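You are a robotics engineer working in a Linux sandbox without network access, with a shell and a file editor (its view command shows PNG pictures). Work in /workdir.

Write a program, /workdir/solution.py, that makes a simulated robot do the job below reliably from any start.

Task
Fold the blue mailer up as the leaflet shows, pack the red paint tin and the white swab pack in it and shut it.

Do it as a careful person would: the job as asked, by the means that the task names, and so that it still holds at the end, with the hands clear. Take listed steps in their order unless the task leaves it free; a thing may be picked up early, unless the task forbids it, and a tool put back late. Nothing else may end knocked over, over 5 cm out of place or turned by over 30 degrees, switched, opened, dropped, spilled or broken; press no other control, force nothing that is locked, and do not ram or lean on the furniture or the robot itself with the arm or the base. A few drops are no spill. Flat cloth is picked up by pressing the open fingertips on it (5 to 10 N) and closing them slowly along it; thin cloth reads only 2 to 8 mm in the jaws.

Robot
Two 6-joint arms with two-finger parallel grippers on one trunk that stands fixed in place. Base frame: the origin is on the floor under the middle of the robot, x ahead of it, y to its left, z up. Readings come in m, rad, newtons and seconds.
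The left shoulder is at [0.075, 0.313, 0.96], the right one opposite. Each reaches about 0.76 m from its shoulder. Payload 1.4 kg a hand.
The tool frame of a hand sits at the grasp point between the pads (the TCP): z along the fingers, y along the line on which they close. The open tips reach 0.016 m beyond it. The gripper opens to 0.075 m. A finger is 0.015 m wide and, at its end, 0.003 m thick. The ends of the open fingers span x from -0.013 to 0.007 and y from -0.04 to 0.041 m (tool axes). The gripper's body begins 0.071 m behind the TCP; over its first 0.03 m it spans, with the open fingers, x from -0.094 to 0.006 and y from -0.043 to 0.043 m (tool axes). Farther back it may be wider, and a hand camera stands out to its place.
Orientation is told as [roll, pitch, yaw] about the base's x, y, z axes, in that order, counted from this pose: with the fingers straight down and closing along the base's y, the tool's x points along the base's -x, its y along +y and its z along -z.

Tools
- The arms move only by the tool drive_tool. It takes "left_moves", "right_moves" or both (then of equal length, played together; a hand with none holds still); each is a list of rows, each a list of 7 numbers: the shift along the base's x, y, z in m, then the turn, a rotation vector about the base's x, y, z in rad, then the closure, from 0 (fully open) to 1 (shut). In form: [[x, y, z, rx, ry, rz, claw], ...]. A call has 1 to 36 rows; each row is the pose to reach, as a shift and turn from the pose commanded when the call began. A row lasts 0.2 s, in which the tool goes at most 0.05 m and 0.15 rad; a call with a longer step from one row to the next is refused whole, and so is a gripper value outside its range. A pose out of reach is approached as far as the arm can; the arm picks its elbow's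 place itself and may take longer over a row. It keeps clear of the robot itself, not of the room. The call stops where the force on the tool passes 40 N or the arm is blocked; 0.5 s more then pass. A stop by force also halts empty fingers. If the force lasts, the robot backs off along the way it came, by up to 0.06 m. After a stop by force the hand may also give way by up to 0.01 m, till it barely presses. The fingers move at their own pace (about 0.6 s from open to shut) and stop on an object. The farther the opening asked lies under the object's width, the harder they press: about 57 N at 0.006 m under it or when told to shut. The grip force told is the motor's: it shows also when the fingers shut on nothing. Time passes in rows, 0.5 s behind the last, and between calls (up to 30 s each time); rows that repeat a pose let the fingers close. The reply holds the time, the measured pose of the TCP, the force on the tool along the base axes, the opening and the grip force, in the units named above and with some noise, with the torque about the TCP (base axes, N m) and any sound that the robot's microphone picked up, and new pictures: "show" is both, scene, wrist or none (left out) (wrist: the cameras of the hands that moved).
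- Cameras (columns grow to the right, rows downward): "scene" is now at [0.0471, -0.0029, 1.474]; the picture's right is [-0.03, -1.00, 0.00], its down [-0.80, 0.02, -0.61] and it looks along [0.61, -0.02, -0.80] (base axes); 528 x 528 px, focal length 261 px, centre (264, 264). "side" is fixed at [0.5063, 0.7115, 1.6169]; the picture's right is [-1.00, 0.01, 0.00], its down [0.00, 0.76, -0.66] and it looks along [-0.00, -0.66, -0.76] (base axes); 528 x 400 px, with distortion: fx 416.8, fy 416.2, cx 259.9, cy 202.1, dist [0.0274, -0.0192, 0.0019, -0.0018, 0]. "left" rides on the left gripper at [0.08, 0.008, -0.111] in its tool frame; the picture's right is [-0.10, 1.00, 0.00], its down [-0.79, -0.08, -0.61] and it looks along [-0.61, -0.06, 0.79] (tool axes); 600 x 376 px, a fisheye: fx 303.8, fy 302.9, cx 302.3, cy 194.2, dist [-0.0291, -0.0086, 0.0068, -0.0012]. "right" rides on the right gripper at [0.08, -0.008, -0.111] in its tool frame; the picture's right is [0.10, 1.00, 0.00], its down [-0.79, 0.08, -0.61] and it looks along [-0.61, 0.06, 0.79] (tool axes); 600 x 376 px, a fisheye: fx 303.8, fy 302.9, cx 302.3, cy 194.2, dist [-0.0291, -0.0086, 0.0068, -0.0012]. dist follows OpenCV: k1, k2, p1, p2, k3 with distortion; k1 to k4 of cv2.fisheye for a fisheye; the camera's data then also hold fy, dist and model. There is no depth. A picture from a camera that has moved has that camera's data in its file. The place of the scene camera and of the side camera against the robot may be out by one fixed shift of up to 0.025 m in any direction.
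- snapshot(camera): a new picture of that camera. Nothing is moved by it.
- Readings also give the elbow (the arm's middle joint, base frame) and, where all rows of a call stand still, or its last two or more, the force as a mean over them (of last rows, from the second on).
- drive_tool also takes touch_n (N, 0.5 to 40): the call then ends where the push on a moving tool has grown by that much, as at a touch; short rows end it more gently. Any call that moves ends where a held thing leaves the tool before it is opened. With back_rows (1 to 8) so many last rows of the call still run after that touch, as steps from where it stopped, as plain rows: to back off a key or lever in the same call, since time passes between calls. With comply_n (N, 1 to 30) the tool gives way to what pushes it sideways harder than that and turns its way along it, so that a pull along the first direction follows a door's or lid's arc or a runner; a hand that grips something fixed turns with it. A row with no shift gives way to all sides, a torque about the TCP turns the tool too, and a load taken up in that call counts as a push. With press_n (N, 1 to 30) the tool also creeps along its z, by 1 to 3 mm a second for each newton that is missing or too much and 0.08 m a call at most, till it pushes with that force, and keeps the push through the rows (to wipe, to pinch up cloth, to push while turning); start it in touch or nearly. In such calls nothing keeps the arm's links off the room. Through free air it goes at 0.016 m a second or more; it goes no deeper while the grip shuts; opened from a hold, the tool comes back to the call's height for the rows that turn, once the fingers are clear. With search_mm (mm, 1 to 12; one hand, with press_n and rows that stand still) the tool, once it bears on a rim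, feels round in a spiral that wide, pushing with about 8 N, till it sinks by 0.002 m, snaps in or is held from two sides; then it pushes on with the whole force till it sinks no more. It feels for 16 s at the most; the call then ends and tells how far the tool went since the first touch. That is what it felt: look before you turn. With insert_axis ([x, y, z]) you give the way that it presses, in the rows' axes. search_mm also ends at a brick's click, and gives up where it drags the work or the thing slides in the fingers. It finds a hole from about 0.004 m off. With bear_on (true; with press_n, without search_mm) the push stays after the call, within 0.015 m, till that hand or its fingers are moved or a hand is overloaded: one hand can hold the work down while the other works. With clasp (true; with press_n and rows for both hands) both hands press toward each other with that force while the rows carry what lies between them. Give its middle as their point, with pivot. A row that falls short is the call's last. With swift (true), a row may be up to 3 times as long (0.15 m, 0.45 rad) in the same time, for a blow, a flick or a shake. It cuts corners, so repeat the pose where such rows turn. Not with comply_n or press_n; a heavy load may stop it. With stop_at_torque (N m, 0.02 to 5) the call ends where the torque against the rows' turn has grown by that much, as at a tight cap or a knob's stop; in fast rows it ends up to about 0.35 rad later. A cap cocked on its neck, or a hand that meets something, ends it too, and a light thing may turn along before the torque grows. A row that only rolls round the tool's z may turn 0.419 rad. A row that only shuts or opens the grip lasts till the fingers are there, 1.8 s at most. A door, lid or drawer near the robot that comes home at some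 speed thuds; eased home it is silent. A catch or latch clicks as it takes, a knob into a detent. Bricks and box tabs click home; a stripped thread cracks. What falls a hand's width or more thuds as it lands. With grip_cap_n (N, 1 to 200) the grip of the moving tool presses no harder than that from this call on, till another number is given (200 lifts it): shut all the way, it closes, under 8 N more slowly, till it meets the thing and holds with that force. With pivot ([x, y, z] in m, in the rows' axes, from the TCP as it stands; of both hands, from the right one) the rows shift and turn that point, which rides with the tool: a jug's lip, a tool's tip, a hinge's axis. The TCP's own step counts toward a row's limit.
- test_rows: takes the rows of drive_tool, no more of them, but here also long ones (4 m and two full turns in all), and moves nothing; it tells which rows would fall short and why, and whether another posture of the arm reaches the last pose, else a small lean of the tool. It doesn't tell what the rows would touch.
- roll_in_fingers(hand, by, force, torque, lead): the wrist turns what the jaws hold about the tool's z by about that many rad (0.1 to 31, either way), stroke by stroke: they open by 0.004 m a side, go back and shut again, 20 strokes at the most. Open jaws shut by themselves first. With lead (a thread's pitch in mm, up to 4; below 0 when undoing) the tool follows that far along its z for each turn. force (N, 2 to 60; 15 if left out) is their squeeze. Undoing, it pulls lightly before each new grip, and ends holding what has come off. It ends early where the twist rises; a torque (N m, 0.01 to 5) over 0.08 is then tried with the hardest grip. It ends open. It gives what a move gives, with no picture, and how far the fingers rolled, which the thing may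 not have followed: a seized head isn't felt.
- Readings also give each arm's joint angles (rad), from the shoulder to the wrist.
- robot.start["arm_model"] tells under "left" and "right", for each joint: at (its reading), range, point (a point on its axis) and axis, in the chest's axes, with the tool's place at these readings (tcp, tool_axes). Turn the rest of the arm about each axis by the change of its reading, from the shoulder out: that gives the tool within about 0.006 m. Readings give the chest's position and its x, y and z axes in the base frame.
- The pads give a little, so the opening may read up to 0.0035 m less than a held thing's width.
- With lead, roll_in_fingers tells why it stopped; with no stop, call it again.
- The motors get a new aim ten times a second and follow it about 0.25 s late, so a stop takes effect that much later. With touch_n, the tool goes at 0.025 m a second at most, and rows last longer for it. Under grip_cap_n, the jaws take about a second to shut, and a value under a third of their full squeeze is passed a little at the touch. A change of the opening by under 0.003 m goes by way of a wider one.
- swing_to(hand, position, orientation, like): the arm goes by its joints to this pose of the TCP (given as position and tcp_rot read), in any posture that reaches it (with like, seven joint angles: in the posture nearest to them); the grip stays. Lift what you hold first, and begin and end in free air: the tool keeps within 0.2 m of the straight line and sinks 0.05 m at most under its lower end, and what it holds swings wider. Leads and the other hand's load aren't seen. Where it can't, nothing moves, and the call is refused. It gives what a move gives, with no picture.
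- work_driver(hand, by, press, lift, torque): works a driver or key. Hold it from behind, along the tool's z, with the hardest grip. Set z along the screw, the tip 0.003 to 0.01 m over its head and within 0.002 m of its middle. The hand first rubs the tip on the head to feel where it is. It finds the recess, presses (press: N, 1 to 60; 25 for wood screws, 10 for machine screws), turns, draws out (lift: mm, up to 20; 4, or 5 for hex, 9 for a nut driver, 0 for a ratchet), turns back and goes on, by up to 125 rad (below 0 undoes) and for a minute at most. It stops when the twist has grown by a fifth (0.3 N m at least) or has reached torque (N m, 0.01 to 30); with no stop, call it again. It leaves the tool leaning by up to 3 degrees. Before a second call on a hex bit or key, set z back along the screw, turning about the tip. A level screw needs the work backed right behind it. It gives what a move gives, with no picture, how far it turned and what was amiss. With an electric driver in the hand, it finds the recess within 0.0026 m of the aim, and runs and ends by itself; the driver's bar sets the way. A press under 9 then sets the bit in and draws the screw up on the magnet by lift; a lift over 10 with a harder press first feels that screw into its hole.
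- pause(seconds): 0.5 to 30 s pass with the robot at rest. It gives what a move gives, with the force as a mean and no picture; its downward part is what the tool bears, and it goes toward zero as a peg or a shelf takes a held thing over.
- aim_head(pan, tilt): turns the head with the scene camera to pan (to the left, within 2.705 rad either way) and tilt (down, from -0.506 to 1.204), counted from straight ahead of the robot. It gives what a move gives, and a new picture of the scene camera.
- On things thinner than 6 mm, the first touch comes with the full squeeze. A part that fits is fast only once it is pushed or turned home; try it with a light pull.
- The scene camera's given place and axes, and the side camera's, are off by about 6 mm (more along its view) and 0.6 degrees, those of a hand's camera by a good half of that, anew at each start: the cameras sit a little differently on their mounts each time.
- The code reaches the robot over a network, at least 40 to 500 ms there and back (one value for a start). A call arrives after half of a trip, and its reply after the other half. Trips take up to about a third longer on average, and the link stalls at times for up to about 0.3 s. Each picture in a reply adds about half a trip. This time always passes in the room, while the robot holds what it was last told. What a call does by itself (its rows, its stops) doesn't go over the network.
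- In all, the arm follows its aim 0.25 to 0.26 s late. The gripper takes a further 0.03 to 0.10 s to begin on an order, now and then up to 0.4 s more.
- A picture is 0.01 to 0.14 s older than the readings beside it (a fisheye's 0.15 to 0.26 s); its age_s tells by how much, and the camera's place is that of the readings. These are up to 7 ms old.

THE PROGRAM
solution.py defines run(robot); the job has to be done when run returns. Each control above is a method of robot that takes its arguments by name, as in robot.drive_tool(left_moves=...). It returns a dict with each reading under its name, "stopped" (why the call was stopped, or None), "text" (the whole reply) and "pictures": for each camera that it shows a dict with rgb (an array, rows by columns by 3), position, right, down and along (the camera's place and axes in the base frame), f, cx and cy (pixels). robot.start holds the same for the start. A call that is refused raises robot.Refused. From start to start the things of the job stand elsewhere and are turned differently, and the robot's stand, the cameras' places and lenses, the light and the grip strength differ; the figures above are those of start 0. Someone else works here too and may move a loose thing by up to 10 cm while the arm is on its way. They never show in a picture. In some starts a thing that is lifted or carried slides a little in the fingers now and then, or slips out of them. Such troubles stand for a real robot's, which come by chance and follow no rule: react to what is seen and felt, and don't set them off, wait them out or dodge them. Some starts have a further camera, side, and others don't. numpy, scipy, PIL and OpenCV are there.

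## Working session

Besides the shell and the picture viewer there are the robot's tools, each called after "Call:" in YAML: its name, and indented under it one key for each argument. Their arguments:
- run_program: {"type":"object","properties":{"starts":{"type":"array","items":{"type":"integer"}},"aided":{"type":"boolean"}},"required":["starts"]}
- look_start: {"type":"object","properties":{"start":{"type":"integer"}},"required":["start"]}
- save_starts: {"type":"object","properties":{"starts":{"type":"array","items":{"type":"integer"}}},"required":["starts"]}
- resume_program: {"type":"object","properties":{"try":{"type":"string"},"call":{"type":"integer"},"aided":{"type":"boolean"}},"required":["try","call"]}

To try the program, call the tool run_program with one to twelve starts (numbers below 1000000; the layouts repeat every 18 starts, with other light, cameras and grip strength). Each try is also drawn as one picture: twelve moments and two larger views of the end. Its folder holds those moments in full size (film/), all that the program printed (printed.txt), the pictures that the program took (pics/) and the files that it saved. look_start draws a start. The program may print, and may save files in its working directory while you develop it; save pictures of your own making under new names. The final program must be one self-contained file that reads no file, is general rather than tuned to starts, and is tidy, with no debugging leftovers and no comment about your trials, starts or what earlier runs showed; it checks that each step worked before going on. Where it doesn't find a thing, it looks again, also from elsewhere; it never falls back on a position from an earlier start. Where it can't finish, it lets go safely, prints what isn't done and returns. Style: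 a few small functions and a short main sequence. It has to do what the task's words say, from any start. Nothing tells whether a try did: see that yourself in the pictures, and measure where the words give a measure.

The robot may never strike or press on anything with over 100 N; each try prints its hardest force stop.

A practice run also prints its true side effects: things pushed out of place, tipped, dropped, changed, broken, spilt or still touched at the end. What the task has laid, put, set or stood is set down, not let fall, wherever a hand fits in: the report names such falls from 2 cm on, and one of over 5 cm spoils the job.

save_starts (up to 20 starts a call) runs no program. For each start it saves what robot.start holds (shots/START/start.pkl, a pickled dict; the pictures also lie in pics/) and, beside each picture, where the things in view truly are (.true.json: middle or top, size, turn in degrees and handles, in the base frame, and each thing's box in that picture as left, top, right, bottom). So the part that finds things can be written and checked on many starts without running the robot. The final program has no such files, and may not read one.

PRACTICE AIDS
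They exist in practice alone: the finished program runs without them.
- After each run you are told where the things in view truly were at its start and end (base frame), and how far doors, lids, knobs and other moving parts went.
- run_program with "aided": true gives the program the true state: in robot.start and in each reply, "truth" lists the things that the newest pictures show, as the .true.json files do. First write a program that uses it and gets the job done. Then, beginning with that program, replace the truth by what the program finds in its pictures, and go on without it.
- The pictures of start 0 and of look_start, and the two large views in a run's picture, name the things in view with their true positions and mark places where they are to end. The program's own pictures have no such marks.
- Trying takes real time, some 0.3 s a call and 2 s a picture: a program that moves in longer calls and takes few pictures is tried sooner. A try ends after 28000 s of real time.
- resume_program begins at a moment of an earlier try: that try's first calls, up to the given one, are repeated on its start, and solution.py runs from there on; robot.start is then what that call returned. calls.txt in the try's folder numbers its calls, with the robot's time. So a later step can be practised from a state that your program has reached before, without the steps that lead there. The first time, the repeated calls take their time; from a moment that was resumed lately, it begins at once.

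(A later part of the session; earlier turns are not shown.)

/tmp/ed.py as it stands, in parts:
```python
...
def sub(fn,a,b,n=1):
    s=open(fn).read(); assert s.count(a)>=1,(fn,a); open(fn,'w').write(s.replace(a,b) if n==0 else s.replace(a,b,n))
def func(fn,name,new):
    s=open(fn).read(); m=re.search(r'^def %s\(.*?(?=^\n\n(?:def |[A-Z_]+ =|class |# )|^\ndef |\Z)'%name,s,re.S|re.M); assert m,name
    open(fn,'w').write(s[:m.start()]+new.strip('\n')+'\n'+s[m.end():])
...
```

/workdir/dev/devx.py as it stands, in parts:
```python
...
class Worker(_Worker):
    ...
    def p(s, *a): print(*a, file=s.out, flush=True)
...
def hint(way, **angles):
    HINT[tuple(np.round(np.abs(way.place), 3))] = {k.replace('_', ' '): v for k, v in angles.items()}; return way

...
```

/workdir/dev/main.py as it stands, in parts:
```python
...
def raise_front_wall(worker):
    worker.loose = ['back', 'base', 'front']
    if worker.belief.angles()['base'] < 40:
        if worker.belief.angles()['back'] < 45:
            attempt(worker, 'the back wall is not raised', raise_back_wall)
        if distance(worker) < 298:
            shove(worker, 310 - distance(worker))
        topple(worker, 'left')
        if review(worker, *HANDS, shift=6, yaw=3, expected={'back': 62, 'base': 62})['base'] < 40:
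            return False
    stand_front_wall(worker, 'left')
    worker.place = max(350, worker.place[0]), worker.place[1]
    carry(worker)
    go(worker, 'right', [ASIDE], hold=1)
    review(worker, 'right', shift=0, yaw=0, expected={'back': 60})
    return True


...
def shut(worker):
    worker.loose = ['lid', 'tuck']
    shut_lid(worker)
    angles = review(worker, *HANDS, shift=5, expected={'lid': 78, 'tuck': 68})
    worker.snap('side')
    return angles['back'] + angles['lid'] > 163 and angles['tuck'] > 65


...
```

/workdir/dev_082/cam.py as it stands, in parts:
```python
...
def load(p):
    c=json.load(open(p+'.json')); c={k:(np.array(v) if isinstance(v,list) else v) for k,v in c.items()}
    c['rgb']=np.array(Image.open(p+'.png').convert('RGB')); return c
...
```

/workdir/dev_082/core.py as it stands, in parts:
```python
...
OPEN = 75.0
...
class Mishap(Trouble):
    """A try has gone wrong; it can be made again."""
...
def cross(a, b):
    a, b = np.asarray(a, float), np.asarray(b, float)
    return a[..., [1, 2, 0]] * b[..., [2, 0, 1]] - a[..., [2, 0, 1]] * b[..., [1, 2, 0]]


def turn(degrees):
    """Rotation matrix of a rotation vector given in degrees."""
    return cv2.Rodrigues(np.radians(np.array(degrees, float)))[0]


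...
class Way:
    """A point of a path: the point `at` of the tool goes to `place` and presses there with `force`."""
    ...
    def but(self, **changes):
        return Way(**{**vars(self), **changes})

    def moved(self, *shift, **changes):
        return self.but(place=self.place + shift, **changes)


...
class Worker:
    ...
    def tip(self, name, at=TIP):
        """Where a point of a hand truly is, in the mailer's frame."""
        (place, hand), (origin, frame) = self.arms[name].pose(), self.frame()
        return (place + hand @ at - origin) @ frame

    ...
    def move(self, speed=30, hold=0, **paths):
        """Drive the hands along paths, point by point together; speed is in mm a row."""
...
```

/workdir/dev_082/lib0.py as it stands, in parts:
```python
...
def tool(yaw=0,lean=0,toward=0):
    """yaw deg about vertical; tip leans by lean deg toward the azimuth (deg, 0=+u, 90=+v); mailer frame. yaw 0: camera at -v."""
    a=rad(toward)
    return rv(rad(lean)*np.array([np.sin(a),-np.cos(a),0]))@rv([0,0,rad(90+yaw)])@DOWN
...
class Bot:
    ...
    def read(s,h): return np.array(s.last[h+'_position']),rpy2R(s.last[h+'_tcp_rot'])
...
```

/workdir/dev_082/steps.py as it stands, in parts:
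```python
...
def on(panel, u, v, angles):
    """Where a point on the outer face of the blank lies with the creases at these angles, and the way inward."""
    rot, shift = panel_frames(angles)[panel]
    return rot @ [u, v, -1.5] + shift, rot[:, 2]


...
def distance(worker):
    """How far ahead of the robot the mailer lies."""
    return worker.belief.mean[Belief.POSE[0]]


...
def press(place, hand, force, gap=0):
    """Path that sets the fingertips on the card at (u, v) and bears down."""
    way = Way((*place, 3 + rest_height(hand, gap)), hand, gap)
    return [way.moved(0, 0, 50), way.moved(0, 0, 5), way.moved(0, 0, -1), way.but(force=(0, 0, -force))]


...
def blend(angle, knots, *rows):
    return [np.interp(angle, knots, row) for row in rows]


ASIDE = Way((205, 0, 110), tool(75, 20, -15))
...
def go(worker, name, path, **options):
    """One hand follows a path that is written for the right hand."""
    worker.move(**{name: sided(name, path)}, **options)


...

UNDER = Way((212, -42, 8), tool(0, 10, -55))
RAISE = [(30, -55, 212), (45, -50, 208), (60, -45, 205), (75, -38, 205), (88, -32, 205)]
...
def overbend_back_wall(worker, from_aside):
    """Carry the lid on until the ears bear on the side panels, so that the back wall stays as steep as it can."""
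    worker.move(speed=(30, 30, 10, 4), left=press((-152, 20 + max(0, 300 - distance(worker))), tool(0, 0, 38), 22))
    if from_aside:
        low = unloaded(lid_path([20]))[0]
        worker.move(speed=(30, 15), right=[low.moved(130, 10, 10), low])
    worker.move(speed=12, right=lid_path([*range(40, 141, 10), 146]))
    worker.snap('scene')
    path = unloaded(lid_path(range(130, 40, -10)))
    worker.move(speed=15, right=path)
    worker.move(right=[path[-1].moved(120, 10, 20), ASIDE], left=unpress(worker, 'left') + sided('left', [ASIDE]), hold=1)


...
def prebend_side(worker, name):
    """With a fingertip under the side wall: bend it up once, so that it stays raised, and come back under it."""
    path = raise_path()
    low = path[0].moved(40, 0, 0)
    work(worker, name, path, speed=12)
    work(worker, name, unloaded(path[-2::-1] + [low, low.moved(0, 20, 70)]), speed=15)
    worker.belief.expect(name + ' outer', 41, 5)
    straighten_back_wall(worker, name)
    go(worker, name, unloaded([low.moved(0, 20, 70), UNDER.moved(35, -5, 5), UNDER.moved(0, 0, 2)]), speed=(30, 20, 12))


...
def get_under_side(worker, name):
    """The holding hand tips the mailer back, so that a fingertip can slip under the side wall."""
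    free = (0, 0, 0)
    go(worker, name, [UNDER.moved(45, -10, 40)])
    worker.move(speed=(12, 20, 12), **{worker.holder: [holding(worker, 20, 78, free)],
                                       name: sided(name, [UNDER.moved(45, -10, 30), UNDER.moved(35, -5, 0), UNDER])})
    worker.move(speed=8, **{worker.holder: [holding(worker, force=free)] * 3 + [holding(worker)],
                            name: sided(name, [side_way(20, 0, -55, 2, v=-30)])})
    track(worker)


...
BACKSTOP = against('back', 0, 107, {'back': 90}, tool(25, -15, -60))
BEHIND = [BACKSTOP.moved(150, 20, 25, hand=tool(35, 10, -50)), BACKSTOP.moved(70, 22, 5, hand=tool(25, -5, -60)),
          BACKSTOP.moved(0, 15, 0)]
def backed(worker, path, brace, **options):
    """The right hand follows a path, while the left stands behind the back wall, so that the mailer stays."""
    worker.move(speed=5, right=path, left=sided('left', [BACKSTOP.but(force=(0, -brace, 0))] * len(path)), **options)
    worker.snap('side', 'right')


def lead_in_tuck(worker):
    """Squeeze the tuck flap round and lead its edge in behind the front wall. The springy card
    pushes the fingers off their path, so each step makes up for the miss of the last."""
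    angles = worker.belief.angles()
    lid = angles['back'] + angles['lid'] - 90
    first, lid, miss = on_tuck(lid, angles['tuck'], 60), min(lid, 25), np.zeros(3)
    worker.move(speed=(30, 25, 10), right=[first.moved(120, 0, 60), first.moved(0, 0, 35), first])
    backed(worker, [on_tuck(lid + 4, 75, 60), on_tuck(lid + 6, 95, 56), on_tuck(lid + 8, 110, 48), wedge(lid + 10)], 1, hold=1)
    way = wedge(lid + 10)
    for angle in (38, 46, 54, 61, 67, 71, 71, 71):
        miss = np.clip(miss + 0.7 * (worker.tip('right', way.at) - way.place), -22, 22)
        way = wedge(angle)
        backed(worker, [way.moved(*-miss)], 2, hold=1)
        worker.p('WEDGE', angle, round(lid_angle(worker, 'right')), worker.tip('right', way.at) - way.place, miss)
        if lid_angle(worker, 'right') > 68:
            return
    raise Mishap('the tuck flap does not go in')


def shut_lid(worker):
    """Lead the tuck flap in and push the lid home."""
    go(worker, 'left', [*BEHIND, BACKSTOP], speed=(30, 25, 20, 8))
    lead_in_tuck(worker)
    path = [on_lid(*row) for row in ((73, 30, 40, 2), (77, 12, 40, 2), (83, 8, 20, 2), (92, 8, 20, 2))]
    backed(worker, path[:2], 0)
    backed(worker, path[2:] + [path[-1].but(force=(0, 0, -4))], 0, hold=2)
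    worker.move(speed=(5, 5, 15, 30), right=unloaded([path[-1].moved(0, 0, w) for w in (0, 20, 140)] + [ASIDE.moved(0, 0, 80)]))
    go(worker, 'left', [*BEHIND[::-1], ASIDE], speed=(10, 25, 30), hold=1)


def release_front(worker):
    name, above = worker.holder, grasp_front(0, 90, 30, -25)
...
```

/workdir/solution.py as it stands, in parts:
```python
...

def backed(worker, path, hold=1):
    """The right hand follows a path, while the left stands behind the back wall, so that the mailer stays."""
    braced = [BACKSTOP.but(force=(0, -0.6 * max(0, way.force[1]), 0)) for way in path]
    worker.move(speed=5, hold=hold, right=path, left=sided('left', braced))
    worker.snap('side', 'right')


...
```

View /workdir/pics/a.png

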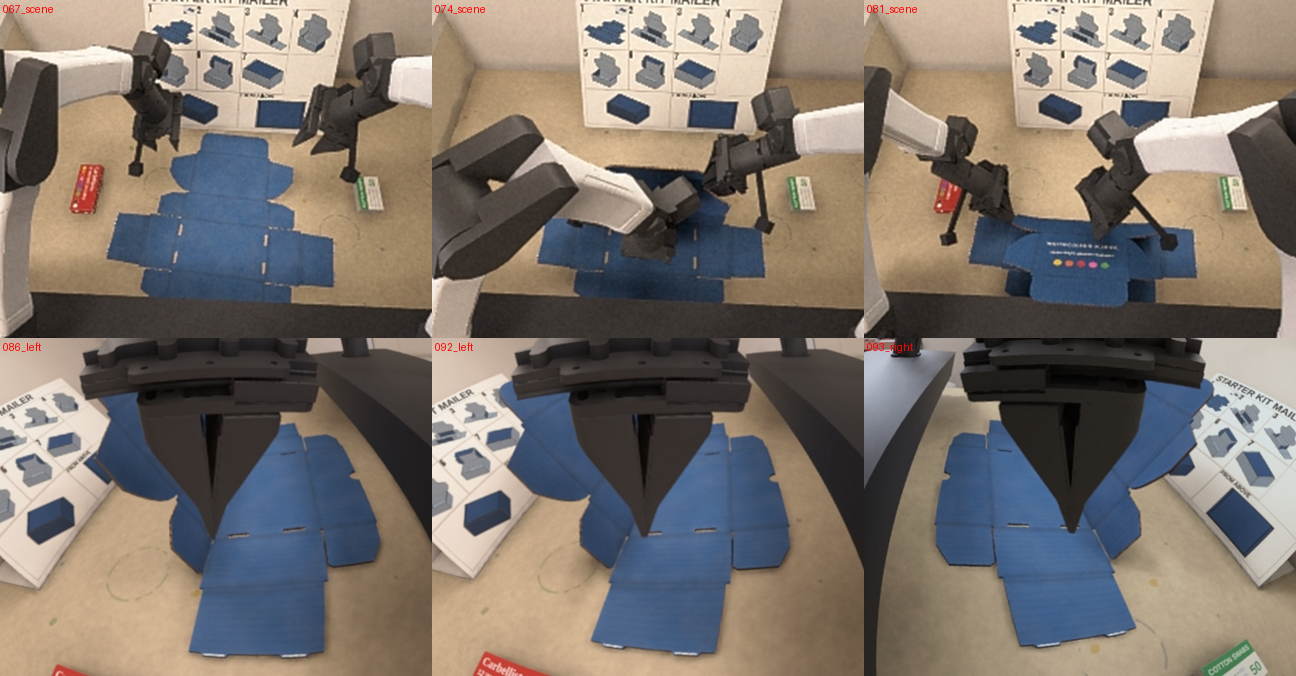

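```bash
cd /workdir; python3 dev/mon.py 083_start45 3 0.9 scene@11,12 right@10,11 side@0 | head; python3 - <<'E'
import pickle,numpy as np
for i in range(18):
    d=pickle.load(open(f'/workdir/shots/{i}/start.pkl','rb'))
    import json,glob
    f=glob.glob(f'/workdir/shots/{i}/pics/*scene*.true.json')+glob.glob(f'/workdir/shots/{i}/*scene*.true.json')
    t=json.load(open(f[0])); t=t['things'] if isinstance(t,dict) else t
    m=[x for x in t if x['name']=='blue mailer'][0]; l=[x for x in t if 'leaflet' in x['name']]
    print(i,m['centre'][:2],m['yaw'],[(x.get('centre'),x.get('size'),x.get('yaw')) for x in l])
E
```

```text
0 [0.447, 0.069] -67.0 []
1 [0.432, -0.026] -100.0 []
2 [0.433, 0.067] -72.0 []
3 [0.437, 0.057] -86.0 []
4 [0.381, -0.094] -108.0 []
5 [0.426, -0.192] -102.0 []
6 [0.393, 0.061] -81.0 []
7 [0.33, -0.05] -125.0 []
8 [0.309, 0.053] -67.0 []
9 [0.291, 0.026] -127.0 []
10 [0.344, -0.004] -76.0 []
11 [0.296, -0.025] -75.0 []
12 [0.438, -0.028] -88.0 []
13 [0.439, -0.055] -84.0 []
14 [0.465, -0.042] -116.0 []
15 [0.284, -0.054] -54.0 []
16 [0.321, -0.111] -84.0 []
17 [0.404, -0.054] -72.0 []Traceback (most recent call last):
  File "/workdir/dev/mon.py", line 12, in <module>
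    cam,sl=a.split('@'); L=[f for f in allf if cam in os.path.basename(f)]; fs+=eval(f'L[{sl}]') if ':' in sl else [L[int(i)] for i in sl.split(',')]
                                                                                                                    ~^^^^^^^^
IndexError: list index out of range
```

View /workdir/pics/a.png

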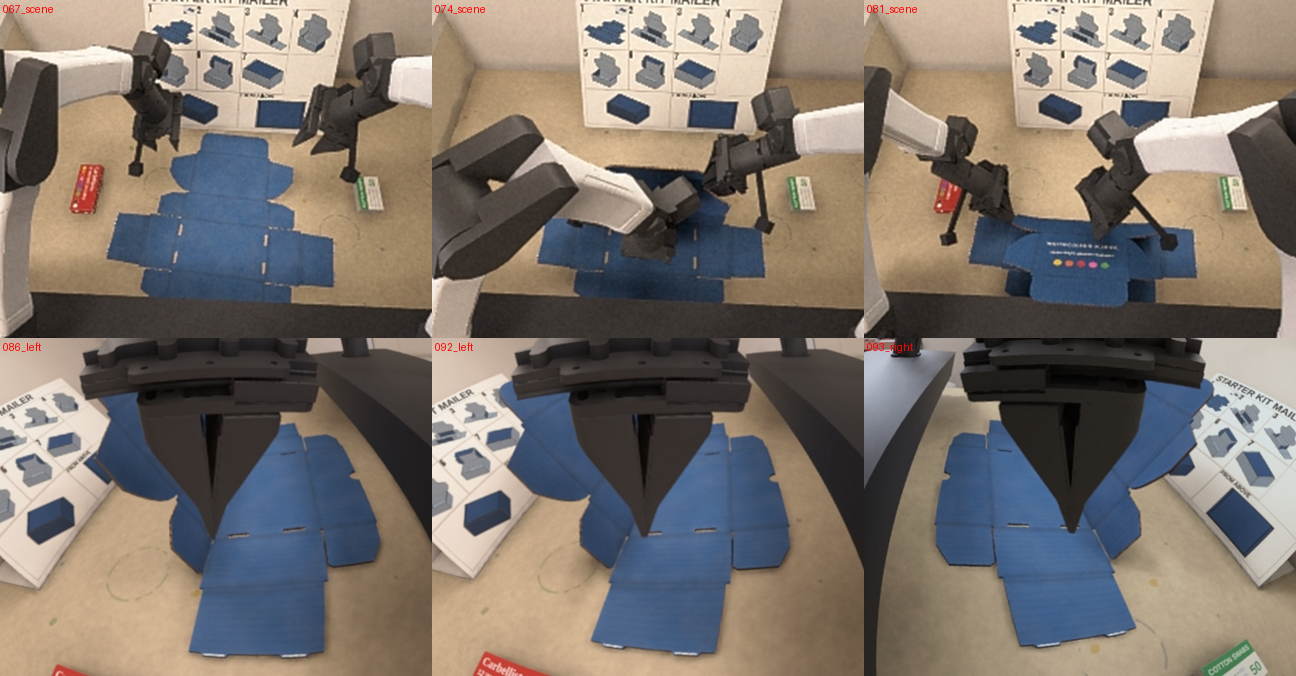

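```bash
cd /workdir; python3 dev/mon.py 083_start45 3 0.9 scene@11,12,13 right@10,11 left@9
```

```text
(no output)
```

View /workdir/pics/a.png

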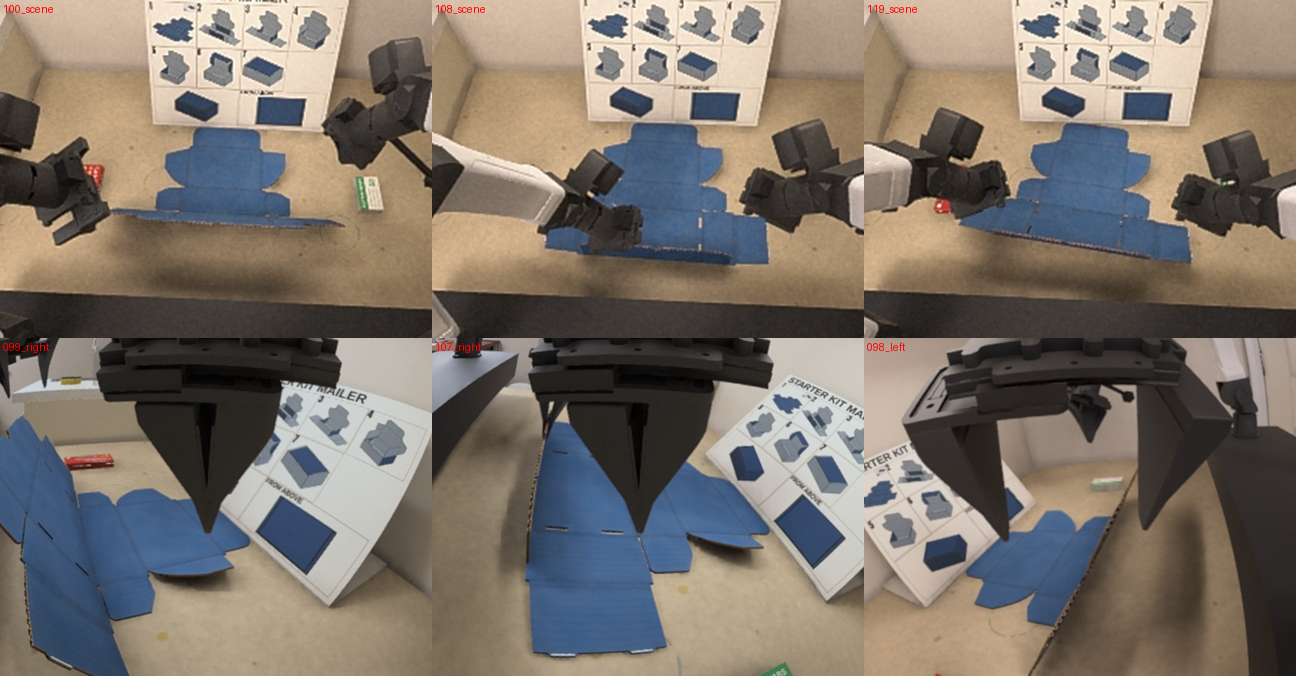

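```bash
cd /workdir; for f in $(grep -l "robot's body" runs/07[5-9]*/out.txt runs/08*/out.txt); do echo "## $f"; awk '/^== /{sec=$0} /^LOOK/{look=substr($0,1,90)} /^t=/{prev=$0} /robot.s body/{if(!seen[sec]++){print sec; print "  " look; print "  " prev; print "  " substr($0,1,150)}}' $f; done 2>&1 | cut -c1-170; grep -h -A6 '== raise_front_wall' runs/08*/out.txt | grep 'base=' | awk '{print $5,$6,$7}' | sort | head -12
```

```text
## runs/075_start15/out.txt
== raise_back_wall
  LOOK 138 lrs [171,158,214]0.97 [275. -50. -91.] T 270 -46 -91.0 
  t=165.5/494 L -152,20,4 e 0,0,-1 F 0,0,-17 w0
     >>  ["left hand out of reach, approached as far as the arm can: row 25 (row 25: the arm would meet the robot's body; short by 0.009 m and 0.035 rad
## runs/081_start28/out.txt
== roll_side right False
  LOOK 463 rs [107,226]0.92 [361.   7. -87.] T 354 4 -86.0 lt=80/89 li=99/90 rfe=80/90 rw=11
  t=561.1/1767 R 126,-13,64 e -26,2,-34 F 0,-9,9 w10.9
     >>  ["right hand out of reach, approached as far as the arm can: row 6 (row 6: the arm would meet the robot's body; short by 0.003 m and 0.0 rad)"]
## runs/082_start33/out.txt
== roll_side left True
  LOOK 240 ls [111,247]0.95 [353. -51. -91.] T 350 -47 -90.0 front=87/82 lfe=68/84
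  t=246.3/523 L -257,-55,45 e -45,-13,37 F 0,1,-2 w0.0 R e 2,-9,-27
     >>  ["left hand out of reach, approached as far as the arm can: row 2 (row 2: the arm would meet the robot's body; short by 0.003 m and 0.0 rad)"]
## runs/082_start34/out.txt
== roll_side left True
  LOOK 238 ls [119,270]0.95 [ 350. -101.  -90.] T 343 -101 -89.0 lfe=62/83 rfe=92/85
  t=242.6/497 L -254,-51,49 e 3,1,1 F 0,-1,-1 w0.0
     >>  ["left hand out of reach, approached as far as the arm can: row 15 (row 15: the arm would meet the robot's body; short by 0.005 m and 0.07 rad)
## runs/083_start34/out.txt
== raise_back_wall
  LOOK 84 rs [73,228]0.95 [ 309. -123.  -86.] T 303 -122 -86.0 rw=58/57
  t=119.0/241 L -155,15,2 e -3,-5,-3 F 2,1,-28 w0.0
     >>  ["left hand out of reach, approached as far as the arm can: row 27 (row 27: the arm would meet the robot's body; short by 0.004 m and 0.017 rad
## runs/083_start46/out.txt
== roll_side left True
  LOOK 220 ls [99,238]0.95 [350.  -3. -90.] T 343 -3 -90.0 front=87/82 lfe=68/85 rfe=79/88
  t=226.3/525 L -255,-49,28 e -43,-7,20 F 1,0,-2 w0.0 R e 1,1,0
     >>  ["left hand out of reach, approached as far as the arm can: row 5 (row 5: the arm would meet the robot's body; short by 0.006 m and 0.0 rad)"]
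[ 317. -100.
[ 364. -119.
[159,153,195]0.92 [304. -17.
[181,157,166]0.91 [335. -38.
[187,128,155]0.90 [356. 9.
[193,142,162]0.91 [339. -28.
[220,217,159]0.90 [362. -25.
[226,208,186]0.92 [350. -53.
[244,223,272]0.91 [395. -48.
[252,210,251]0.91 [379. -38.
[261,213,200]0.92 [349. -93.
[261,217,244]0.92 [360. 1.
```

```bash
cd /workdir; cat dev/dry.py; cat /tmp/cl.py; cat /tmp/ed.py
```

```text
# kinematic dry run: python3 dev/dry.py START [x=350] [v] [c]   (x= forces canonical pose; c = clearances)
import sys,pickle,json,os,re,numpy as np,cv2
D='/tmp/dry'+sys.argv[1]; os.makedirs(D,exist_ok=True); os.chdir(D)
src=re.sub(r'\nSTATE=.*\n','\n',open('/workdir/solution.py').read())
G={'DRY':True}; G.update({a.split('=')[0]:float(a.split('=')[1]) for a in sys.argv[2:] if a[0].isupper()}); exec(src,G)
Rot,turn,DOWN=G['Rotation'],G['turn'],G['DOWN']
opt=dict((a.split('=')+[1])[:2] for a in sys.argv[2:])
def cloud(gap):
    Z=np.arange(16,-72,-4.); zs=[-80,-55,-37,-12,16]; P={}
    pts=[(x,s*(gap/2+y),z) for z in Z for x in np.linspace(6,np.interp(z,zs,[-94,-94,-55,-30,-9]),3+int((16-z)/6)) for y in (0,np.interp(z,zs,[27,27,17,8,3])) for s in (-1,1)]
    pts=np.array(pts); P['tip']=pts[pts[:,2]>-5]; P['finger']=pts[pts[:,2]<=-5]
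    box=lambda x,y,z,d=8: np.array([(a,b,c) for a in np.linspace(*x,2+int((x[1]-x[0])/d)) for b in np.linspace(*y,2+int((y[1]-y[0])/d)) for c in np.linspace(*z,2+int((z[1]-z[0])/d)) if a in x or b in y or c in z])
    P['body']=np.r_[box((-94,6),(-50,50),(-101,-71)),box((-80,-8),(-36,36),(-230,-101),12)]
    P['cam']=np.r_[box((62,100),(-26,26),(-140,-102)),box((-8,62),(-15,15),(-128,-108))]
    return P
def panel_dist(pts,angles):
    out={'table':pts[:,2].min()}
    for name,(rot,shift) in G['panel_frames'](angles).items():
        q=(pts-shift)@rot; poly=np.array(G['PANELS'][name][3],np.float32); near=q[np.abs(q[:,2])<12]
        near=near[((near[:,:2]>poly.min(0)-12)&(near[:,:2]<poly.max(0)+12)).all(1)]
        if len(near):
            d=np.array([-cv2.pointPolygonTest(poly,(float(a),float(b)),True) for a,b,_ in near]); v=np.hypot(np.maximum(d,0),near[:,2])-1.5
            ins=near[d<0,2]
            out[name]=-min(ins.max(),-ins.min())-1.5 if len(ins) and ins.max()>0>ins.min() else v.min()
    return out
class R:
    class Refused(Exception): pass
    def __init__(s,n):
        s.start=pickle.load(open(f'/workdir/shots/{n}/start.pkl','rb'))
        s.T=json.load(open(f'/workdir/shots/{n}/pics/000_scene.true.json')); s.start['truth']=s.T; s.t=0
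    def rep(s):
        r=dict(time=s.t,text='',stopped=None,truth=s.T)
        for h,a in s.w.arms.items():
            p,Q=a.forward(a.goal)[:2]
            r.update({h+'_position':p/1000,h+'_tcp_rot':Rot.from_matrix(Q@DOWN).as_euler('xyz'),h+'_width':max(a.gap,3)/1000,h+'_contact_force':[0,0,0],h+'_joint angles':np.radians(np.insert(a.goal,2,0))})
        return r
    def drive_tool(s,**k):
        s.t+=0.2*len(k.get('left_moves',k.get('right_moves')))+0.8
        return s.rep()
    def pause(s,seconds): s.t+=seconds; return s.rep()
W=G['Worker']; init=W.__init__
def i2(s,robot):
    init(s,robot); robot.w=s; m=s.tr['blue mailer']
    s.belief.mean[G['Belief'].POSE]=(float(opt['x']),float(opt.get('y',0)),740,float(opt.get('yaw',-90))) if 'x' in opt else (m['centre'][0]*1000,m['centre'][1]*1000,740,m['yaw'])
W.__init__=i2
leg=W.leg
def leg2(s,ends,speed):
    from scipy.spatial import cKDTree
    a0={**s.belief.angles(),**getattr(s,'held',{})}; a1=s.belief.angles(); s.held={}
    for h,e in ends.items():
        key=tuple(np.round(np.abs(e.place),3)); s.held.update(G['HINT'].get(('m',key),G['HINT'].get(key,{})) if h=='left' else G['HINT'].get(key,{}))
    a1.update(s.held); st={h:s.here(h,ends[h].at if h in ends else None) for h in G['HANDS']}
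    rows=leg(s,ends,speed); s.nleg=getattr(s,'nleg',0)+1; worst={}
    for h in ends:
        a=s.arms[h]; m=np.minimum(a.goal-a.range[:,0],a.range[:,1]-a.goal); m[2]=a.goal[2]-45
        if m.min()<9: worst[h[0]+' joint%d'%m.argmin()]=m.min()
    if 'c' in opt and s.placed:
        o,fr=s.belief.frame()
        for f in np.linspace(0,1,min(len(rows),6)+1)[1:]:
            ang={k:a0[k]+f*(a1[k]-a0[k]) for k in a0}; allp={}
            for h in G['HANDS']:
                a=st[h]; e=ends.get(h,a); Rm=turn(f*G['turn_of'](e.hand@a.hand.T))@a.hand; p=a.place+f*(e.place-a.place)-Rm@a.at
                g=a.gap if e.gap is None else a.gap+f*(e.gap-a.gap); parts={k:v@Rm.T+p for k,v in cloud(g).items()}; allp[h]=np.concatenate(list(parts.values()))
                for k,v in parts.items():
                    for n,d in panel_dist(v,ang).items():
                        if d<dict(tip=-3,finger=-1.5).get(k,5) and not (g<1 and n=='front' and k in ('tip','finger') and abs(p[1]+59)<45 and abs(Rm[1,1])>0.7 and abs(abs((p+Rm@G['TIP'])[0])-62)<3): key=f'{h[0]} {k}/{n}'; worst[key]=min(worst.get(key,99),d)
                wp=allp[h]@fr.T+o; pl=wp[wp[:,2]<925]
                if len(pl) and pl[:,0].min()<175: worst[h[0]+' plate']=pl[:,0].min()-160
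            d=cKDTree(allp['left']).query(allp['right'])[0].min()
            if d<45: worst['hands']=min(worst.get('hands',99),d)
    if worst: s.p('CLASH leg',s.nleg,{h[0]:np.round(e.place).tolist() for h,e in ends.items()},{k:round(v) for k,v in s.held.items()},' '.join(f'[{k} {v:.0f}]' for k,v in worst.items()))
    return rows
W.leg=leg2
import glob
G['DRY_TRUTH']=[t for f in glob.glob(f'/workdir/shots/{sys.argv[1]}/pics/*.true.json') for d in [json.load(open(f))] for t in (d['things'] if isinstance(d,dict) else d)]
r=R(int(sys.argv[1])); G['run'](r); print('time',round(r.t))
for l in open('out.txt'):
    if l.startswith('==') and 'q' not in opt or re.search(r'MISS ([5-9]|\d\d)',l) or 'CLASH' in l and 'c' in opt or 'v' in opt: print(l.strip().replace('CLASH ','').replace('.0',''))
import pickle,numpy as np,re,itertools
from scipy.spatial import cKDTree
exec(open('/workdir/dev/core.py').read()); HINT={}; hint=lambda w,**k:w
exec(open('/workdir/dev/steps.py').read())
src=open('/workdir/dev/dry.py').read(); exec(src[src.index('def cloud'):src.index('def panel_dist')])
np.set_printoptions(precision=0,suppress=True,linewidth=200)
st=pickle.load(open('/workdir/shots/12/start.pkl','rb')); A={h:Arm(h,st) for h in HANDS}
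def world(way,x,y):
    f=turn(-90*UP); return np.array([x,y,740])+f@(way.place-way.hand@way.at),f@way.hand
def pts(way): return {k:v@way.hand.T+way.place-way.hand@way.at for k,v in cloud(way.gap).items()}
def ik(h,way,x,y):
    a=A[h]; q,m=a.inverse(*world(way,x,y),a.goal); q,m=a.inverse(*world(way,x,y),q); mar=np.minimum(q-a.range[:,0],a.range[:,1]-q); mar[2]=q[2]-45; return m,mar.min(),mar.argmin()
for rt in (-15,-25,-32):
  R=[on_tuck(l,111).but(hand=turn([l-69,0,0])@tool(90,0,rt)) for l in (48,60,72)]; F=on_tuck(22,50).but(hand=R[0].hand)
  print('right tilt',rt,[('%.0f %.0f j%d'%ik('right',w,380,y)) for w in (F,R[0]) for y in (0,-65)])
  for L in ((25,-15,-60),(25,-15,-68),(0,-15,-65),(45,-15,-65),(60,-15,-65),(-15,-15,-65),(25,-8,-68),(0,-10,-70),(80,-15,-65)):
    B=mirrored(against('back',0,110,{'back':90},tool(*L))); P=pts(B); out=[]
    for w in R:
        Q=pts(w); out.append(min((round(cKDTree(P[a]).query(Q[b])[0].min()),a,b) for a in P for b in Q))
    print('  ',L,out,[('%.0f %.0f j%d'%ik('left',B,380,y)) for y in (0,-65)],'low',min(v[:,2].min() for v in P.values()).round(),B.place)
import re
def sub(fn,a,b,n=1):
    s=open(fn).read(); assert s.count(a)>=1,(fn,a); open(fn,'w').write(s.replace(a,b) if n==0 else s.replace(a,b,n))
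def func(fn,name,new):
    s=open(fn).read(); m=re.search(r'^def %s\(.*?(?=^\n\n(?:def |[A-Z_]+ =|class |# )|^\ndef |\Z)'%name,s,re.S|re.M); assert m,name
    open(fn,'w').write(s[:m.start()]+new.strip('\n')+'\n'+s[m.end():])
S='/workdir/dev/steps.py'; M='/workdir/dev/main.py'; C='/workdir/dev/core.py'; X='/workdir/dev/devx.py'
```

```bash
cd /workdir; cp -r dev dev_083; cat > /tmp/e1.py <<'E'
exec(open('/tmp/ed.py').read())
func(S,'on_lid','''
def on_lid(lid, along, push=2):
    """The open right hand pushing with its rear fingertip on the lid, which leans forward by this angle."""
    place, inward = on('lid', 8, along, {'back': 90, 'lid': lid})
    return hint(Way(place, tool(90, 0, -32), OPEN, push * inward, (6, -OPEN / 2, 16)), lid=lid)


def over_tuck(lid, tuck):
    """The open right hand, upright, with its front fingertip on the tuck flap."""
    place = on('tuck', 0, 273, {'back': 90, 'lid': lid, 'tuck': tuck})[0]
    return hint(Way(place, tool(90, 8, -15), OPEN, at=(0, OPEN / 2, 16)), lid=lid, tuck=tuck)
''')
func(S,'on_tuck','''
def on_tuck(lid, tuck, squeeze=0, push=0):
    """The open right hand with its front fingertip on the tuck flap, squeezing it toward the lid's hinge and pushing
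    the lid forward. The finger's pad is set so that the flap lies flat on it when it is folded just far enough."""
    angles = {'back': 88, 'lid': lid + 2, 'tuck': tuck}
    place = on('tuck', 8, 266, angles)[0]
    out = place - on('lid', 8, 124, angles)[0]
    out /= np.linalg.norm(out)
    hand = turn([max(lid, 47) - 69, 0, 0]) @ tool(90, 0, -32)
    return hint(Way(place, hand, OPEN, push * cross([1, 0, 0], out) - squeeze * out, (6, OPEN / 2, 16)), **angles)
''')
sub(S,'''def backed(worker, path, hold=1):
    """The right hand follows a path, while the left stands behind the back wall, so that the mailer stays."""
    braced = [BACKSTOP.but(force=(0, -0.6 * max(0, way.force[1]), 0)) for way in path]''','''def backed(worker, path, hold=1, brace=0):
    """The right hand follows a path, while the left stands behind the back wall, so that the mailer stays."""
    braced = [BACKSTOP.but(force=(0, -max(brace, 0.6 * way.force[1]), 0)) for way in path]''')
func(S,'lead_in_tuck','''
def turn_tuck_down(worker):
    """Fold the tuck flap round with a fingertip, and lay that finger's pad along it."""
    angles = worker.belief.angles()
    lid = angles['back'] + angles['lid'] - 90
    first, lid = over_tuck(lid, angles['tuck']), min(lid, 25)
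    worker.move(speed=(30, 25, 10), right=[first.moved(120, 0, 60), first.moved(0, 0, 35), first])
    backed(worker, [over_tuck(lid + more, tuck) for more, tuck in ((4, 75), (6, 95), (8, 110), (14, 112))], brace=1)
    backed(worker, [on_tuck(43, 105, 4.5, 1)], hold=0)


def lead_in_tuck(worker):
    """Lead the edge of the tuck flap in behind the front wall. The springy card pushes
    the fingers off their path, so each step starts from where the lid has got to."""
    lid, lead = 47, 0
    for _ in range(10):
        way = on_tuck(lid, 111, 8, 1.3)
        forward = on_tuck(lid + 1, 111).place - way.place
        backed(worker, [way.moved(*lead * forward)])
        miss = worker.tip('right', way.at) - way.place
        reached = lid + miss @ forward / (forward @ forward)
        worker.p('WEDGE', round(lid), round(reached), round(lead), miss)
        if miss @ way.force > 20 * np.linalg.norm(way.force):
            break
        if reached > 68:
            backed(worker, [on_tuck(reached, 104, 1, 1.5).moved(*lead * forward / 2)], hold=0)
            return
        lid, lead = min(72, reached + 7), np.clip(lead + 0.7 * (lid - reached), -10, 10)
    raise Mishap('the tuck flap does not go in')
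''')
func(S,'shut_lid','''
def shut_lid(worker):
    """Lead the tuck flap in and push the lid home."""
    go(worker, 'left', [*BEHIND, BACKSTOP], speed=(30, 25, 20, 8))
    turn_tuck_down(worker)
    lead_in_tuck(worker)
    home = on_lid(92, 216, 0)
    backed(worker, [on_lid(74, 195), on_lid(77, 218)], hold=0)
    backed(worker, [on_lid(84, 218), on_lid(92, 216), home.but(force=(0, 0, -6))], hold=2)
    worker.move(speed=(5, 5, 15, 30), right=[home.moved(0, 0, w) for w in (0, 20, 140)] + [ASIDE.moved(0, 0, 80)])
    go(worker, 'left', [*BEHIND[::-1], ASIDE], speed=(10, 25, 30), hold=1)
''')
sub(S,"UNDER = Way((212, -42, 8), tool(0, 10, -55))","UNDER = Way((212, -42, 8), tool(0, 6, -55))")
sub(S,"go(worker, name, [UNDER.moved(45, -10, 40)])","go(worker, name, [UNDER.moved(45, -3, 40)])")
sub(S,"[UNDER.moved(45, -10, 30), UNDER.moved(35, -5, 0), UNDER]","[UNDER.moved(45, -3, 30), UNDER.moved(35, -2, 0), UNDER]")
sub(S,"UNDER.moved(35, -5, 5)","UNDER.moved(35, -2, 5)")
sub(M,"worker.place = max(350, worker.place[0]), worker.place[1]","worker.place = max(366, worker.place[0]), worker.place[1]")
sub(S,"""    worker.move(speed=(30, 30, 10, 4), left=press((-152, 20 + max(0, 300 - distance(worker))), tool(0, 0, 38), 22))
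""","""    v, pitch = blend(distance(worker), (290, 345), (48, 20), (-8, 0))
    worker.move(speed=(30, 30, 10, 4), left=press((-152, v), tool(0, pitch, 38), 22))
""")
E
python3 /tmp/e1.py; grep -h -A8 '== raise_front_wall' runs/08*/out.txt | grep -v '^t=' | grep -B1 -A1 'base=5\|base=6' | cut -c1-110 | grep LOOK | head -50
```

```text
LOOK 178 lrs [264,218,270]0.92 [264,218,269]0.92 [372. -39. -86.] T 405 -38 -86.0 base=62/62
LOOK 285 lrs [268,197,273]0.92 [360. -65. -92.] T 394 -70 -92.0 base=62/62
LOOK 154 lrs [223,213,181]0.93 [354. -33. -89.] T 387 -35 -89.0 base=60/60
LOOK 222 lrs [245,202,216]0.94 [353. -10. -90.] T 371 -10 -90.0 base=59/59
LOOK 174 lrs [289,215,214]0.92 [288,215,214]0.92 [ 354. -119.  -88.] T 382 -117 -87.0 base=61/61
LOOK 300 lrs [243,192,207]0.94 [300. -10. -90.] T 344 -15 -91.0 base=62/62
LOOK 186 lrs [252,216,258]0.93 [340.   1. -88.] T 364 -2 -89.0 base=62/62
LOOK 138 lrs [160,127,193]0.91 [159,153,195]0.92 [304. -17. -88.] T 325 -15 -86.0 base=57/59
LOOK 192 lrs [240,217,240]0.93 [355.  -2. -88.] T 389 0 -88.0 base=60/60
LOOK 170 lrs [241,221,270]0.91 [244,223,272]0.91 [395. -48. -88.] T 428 -45 -88.0 base=59/59
LOOK 313 lrs [231,207,274]0.92 [363.   1. -85.] T 399 3 -85.0 base=61/61
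LOOK 231 lrs [272,222,276]0.92 [367. -40. -88.] T 401 -40 -87.0 base=62/62
LOOK 177 lrs [263,213,256]0.92 [349. -46. -87.] T 385 -47 -87.0 base=62/62
LOOK 159 lrs [218,214,180]0.94 [353. -32. -91.] T 384 -35 -91.0 base=59/59
LOOK 160 lrs [220,219,160]0.90 [220,217,159]0.90 [362. -25. -88.] T 392 -30 -88.0 base=60/60
LOOK 148 lrs [260,214,200]0.92 [261,213,200]0.92 [349. -93. -90.] T 372 -90 -89.0 base=60/60
LOOK 162 lrs [183,153,165]0.91 [181,157,166]0.91 [335. -38. -92.] T 358 -44 -91.0 base=57/59
LOOK 145 lrs [124,117,188]0.97 [304.   6. -88.] T 311 2 -88.0 
LOOK 158 lrs [206,216,210]0.92 [305.   5. -88.] T 343 3 -88.0 base=60/59
LOOK 138 lrs [127,116,165]0.98 [303. -21. -88.] T 301 -18 -88.0 
LOOK 151 lrs [143,185,213]0.94 [307. -22. -89.] T 333 -17 -88.0 base=58/59
LOOK 145 lrs [129,128,131]0.98 [304. -34. -93.] T 298 -28 -93.0 rw=19/30
LOOK 158 lrs [193,134,194]0.92 [310. -31. -94.] T 329 -30 -93.0 rw=20/29 base=57/59
LOOK 154 lrs [228,199,187]0.92 [ 317. -100.  -87.] T 340 -97 -86.0 base=60/59
LOOK 275 lrs [181,125,158]0.90 [187,128,155]0.90 [356.   9. -88.] T 386 5 -86.0 base=58/60
LOOK 202 lrs [147,170,172]0.93 [367.  -1. -88.] T 395 -2 -88.0 base=58/59
LOOK 170 lrs [96,186,187]0.93 [362.   0. -87.] T 378 -4 -87.0 base=58/59
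LOOK 213 lrs [261,215,245]0.92 [261,217,244]0.92 [360.   1. -88.] T 394 0 -88.0 base=61/61
LOOK 147 lrs [203,223,213]0.92 [302.   6. -87.] T 339 5 -87.0 base=59/59
LOOK 192 lrs [291,216,218]0.93 [366. -50. -87.] T 397 -49 -88.0 base=61/61
LOOK 158 lrs [227,207,187]0.91 [226,208,186]0.92 [350. -53. -84.] T 383 -51 -84.0 base=59/59
LOOK 147 lrs [229,204,208]0.92 [ 364. -119.  -86.] T 389 -122 -86.0 base=59/59
LOOK 147 lrs [122,124,195]0.97 [306.  13. -91.] T 318 10 -92.0 rw=17/25
LOOK 160 lrs [180,190,192]0.94 [306.  11. -91.] T 344 8 -91.0 rw=17/25 base=59/59
LOOK 138 lrs [201,212,177]0.92 [333. -30. -90.] T 354 -27 -90.0 base=59/59
LOOK 185 lrs [257,210,250]0.91 [252,210,251]0.91 [379. -38. -90.] T 414 -38 -90.0 base=60/59
LOOK 215 lrs [189,147,162]0.91 [193,142,162]0.91 [339. -28. -92.] T 370 -32 -90.0 base=58/60
```

```bash
cd /workdir; for r in 081_start27 081_start29 081_start33 082_start29 082_start33 083_start26 ; do echo "## $r"; head -1 runs/$r/out.txt; sed -n '/== raise_front_wall/,/== fold_ears/p' runs/$r/out.txt | cut -c1-130 | tail -12; done
```

```text
## 081_start27
FIND True [ 295.8   31.8  746.4 -127.1] [0.291, 0.026, 0.741] -127.0
== raise_front_wall
t=296.4/561 L -215,-40,190 e 0,0,0 F 0,0,1 w74.9 R 46,226,6 e 1,-2,-1 F 0,3,-8 w0.0
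t=300.0/570 R 220,109,150 e 0,0,0 F 1,-3,1 w0.0
LOOK 300 lrs [243,192,207]0.94 [300. -10. -90.] T 344 -15 -91.0 base=62/62
t=306.6/591 L -62,-18,140 e 0,-1,-2 F -1,1,-2 w74.9
t=308.6/598 L -62,-18,139 e 0,-1,-3 F 0,0,-1 w2.4
t=312.8/620 L -60,-58,44 e 2,3,0 F -2,-3,0 w2.4
t=315.6/632 L -58,-60,41 e 2,0,-3 F -1,1,-9 w2.4
t=317.3/639 R 205,2,111 e 0,2,1 F 0,-2,0 w0.0
LOOK 317 rs [107,231]0.96 [353.  -2. -90.] T 366 -8 -91.0 front=85/85 base=0/0
== fold_ears right
## 081_start29
FIND True [298.8 -25.7 738.6 -74.8] [0.296, -0.025, 0.741] -75.0
== raise_front_wall
t=134.7/268 L -213,-39,190 e 2,1,0 F -1,1,1 w74.6 R 45,227,7 e 0,-1,1 F -2,5,-6 w0.0
t=137.8/272 R 218,109,151 e -2,-1,1 F 1,1,0 w0.0
LOOK 138 lrs [160,127,193]0.91 [159,153,195]0.92 [304. -17. -88.] T 325 -15 -86.0 base=57/59
t=143.7/286 L -62,-30,133 e 0,-1,-2 F -2,1,-2 w74.6
t=145.3/288 L -62,-28,133 e 0,1,-2 F 1,2,-2 w2.2
t=148.9/297 L -60,-58,45 e 2,2,1 F -2,-3,0 w2.2
t=151.3/303 L -62,-62,39 e -2,-2,-5 F 0,1,-3 w2.2
t=152.7/305 R 204,2,110 e -1,2,0 F 0,-2,-1 w0.0
LOOK 153 rs [130,228]0.95 [347. -28. -91.] T 346 -26 -91.0 front=85/86 base=0/0
== fold_ears right
## 081_start33
FIND True [282.1 -50.7 731.9 -54.6] [0.284, -0.054, 0.741] -54.0
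AGAIN the front wall is not raised
t=176.6/349 L -214,-41,189 e 1,-1,-1 F 1,1,1 w74.5 R 45,227,7 e 0,-2,0 F -1,6,-8 w0.0
t=179.8/356 R 219,109,147 e -1,-1,-3 F 1,-2,1 w0.0
LOOK 180 lrs [129,130,180]0.98 [277. -44. -86.] T 274 -38 -86.0 back=25/25
AGAIN the front wall is not raised
TROUBLE the front wall is not raised
t=182.2/367 L -214,-41,189 e 0,0,0 F 0,0,0 w74.5
t=185.2/373 L -299,-64,276 e 3,1,-2 F -1,0,2 w74.5
t=188.9/381 L -207,-1,108 e -2,-1,-2 F 1,0,1 w0.0
t=189.9/384 R 218,109,148 e -1,0,0 F 0,-1,-1 w0.0
t=192.9/390 R 301,84,238 e -1,-1,-1 F 1,3,1 w0.0
t=196.3/396 R 205,1,112 e 0,1,2 F -1,-3,-1 w0.0
## 082_start29
FIND True [298.9 -25.7 738.7 -74.8] [0.296, -0.025, 0.741] -75.0
t=138.5/254 L -204,0,113 e 1,0,3 F -2,-2,-1 w0.0
LOOK 138 lrs [127,116,165]0.98 [303. -21. -88.] T 301 -18 -88.0 
t=147.7/268 R 46,227,7 e 1,-1,1 F 0,3,-7 w0.0 L -213,-38,193 e 2,2,3 F -1,1,1 w74.9
t=150.9/272 R 221,111,151 e 1,1,1 F 1,-1,-1 w0.0
LOOK 151 lrs [143,185,213]0.94 [307. -22. -89.] T 333 -17 -88.0 base=58/59
t=155.0/281 L -62,-26,134 e 0,-1,-3 F 0,1,-3 w74.9
t=156.6/284 L -61,-25,135 e 1,1,-3 F 0,0,-2 w2.4
t=160.2/293 L -59,-57,45 e 3,4,1 F -1,-3,0 w2.4
t=162.4/297 L -60,-59,41 e -1,-1,-4 F -1,0,-4 w2.4
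t=163.9/300 R 207,1,111 e 2,1,1 F 0,-3,0 w0.0
LOOK 164 rs [129,230]0.94 [350. -25. -91.] T 350 -22 -91.0 front=86/85 back=56/57 base=0/0
== fold_ears right
## 082_start33
FIND True [282.1 -50.7 731.9 -54.6] [0.284, -0.054, 0.741] -54.0
t=145.3/267 L -206,0,112 e -1,0,2 F -2,1,0 w0.0
LOOK 145 lrs [129,128,131]0.98 [304. -34. -93.] T 298 -28 -93.0 rw=19/30
t=154.6/282 L -216,-39,190 e -1,1,0 F -1,0,2 w75.1 R 48,226,7 e 3,-2,0 F -2,6,-8 w0.0
t=157.8/286 R 219,109,149 e -1,-2,-1 F 0,-2,0 w0.0
LOOK 158 lrs [193,134,194]0.92 [310. -31. -94.] T 329 -30 -93.0 rw=20/29 base=57/59
t=161.8/295 L -61,-31,133 e 1,-3,-3 F 0,0,-1 w75.1
t=163.4/297 L -61,-30,133 e 1,-2,-3 F 1,0,-2 w2.3
t=167.0/307 L -60,-57,45 e 2,3,1 F -4,-4,0 w2.3
t=169.2/313 L -61,-59,40 e -1,0,-5 F 0,0,-5 w2.3
t=170.8/316 R 205,2,110 e 0,2,-1 F -1,-2,0 w0.0
LOOK 171 rs [103,196]0.94 [356. -52. -90.] T 351 -45 -90.0 front=85/85 rw=21/29 base=0/0
== fold_ears right
## 083_start26
FIND True [303.2  52.  739.1 -66.4] [0.309, 0.053, 0.741] -67.0
== raise_front_wall
t=143.3/280 R 46,226,7 e 1,-2,0 F 0,2,-7 w0.0 L -215,-41,191 e 0,-1,1 F -1,0,2 w74.6
t=146.6/284 R 221,108,148 e 1,-2,-2 F 1,-3,0 w0.0
LOOK 147 lrs [203,223,213]0.92 [302.   6. -87.] T 339 5 -87.0 base=59/59
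t=151.1/295 L -63,-24,137 e -1,-1,-2 F 0,0,-1 w74.6
t=153.2/298 L -62,-23,137 e 0,0,-2 F 1,1,-1 w2.6
t=157.0/309 L -61,-59,44 e 1,2,0 F 0,-1,-1 w2.6
t=159.5/315 L -61,-60,43 e 0,1,-1 F -1,3,-9 w2.6
t=161.0/318 R 206,0,110 e 1,0,0 F 1,-2,-1 w0.0
LOOK 161 rs [131,224]0.95 [353.   1. -90.] T 362 -4 -91.0 front=85/85 back=57/58 base=0/0
== fold_ears right
```

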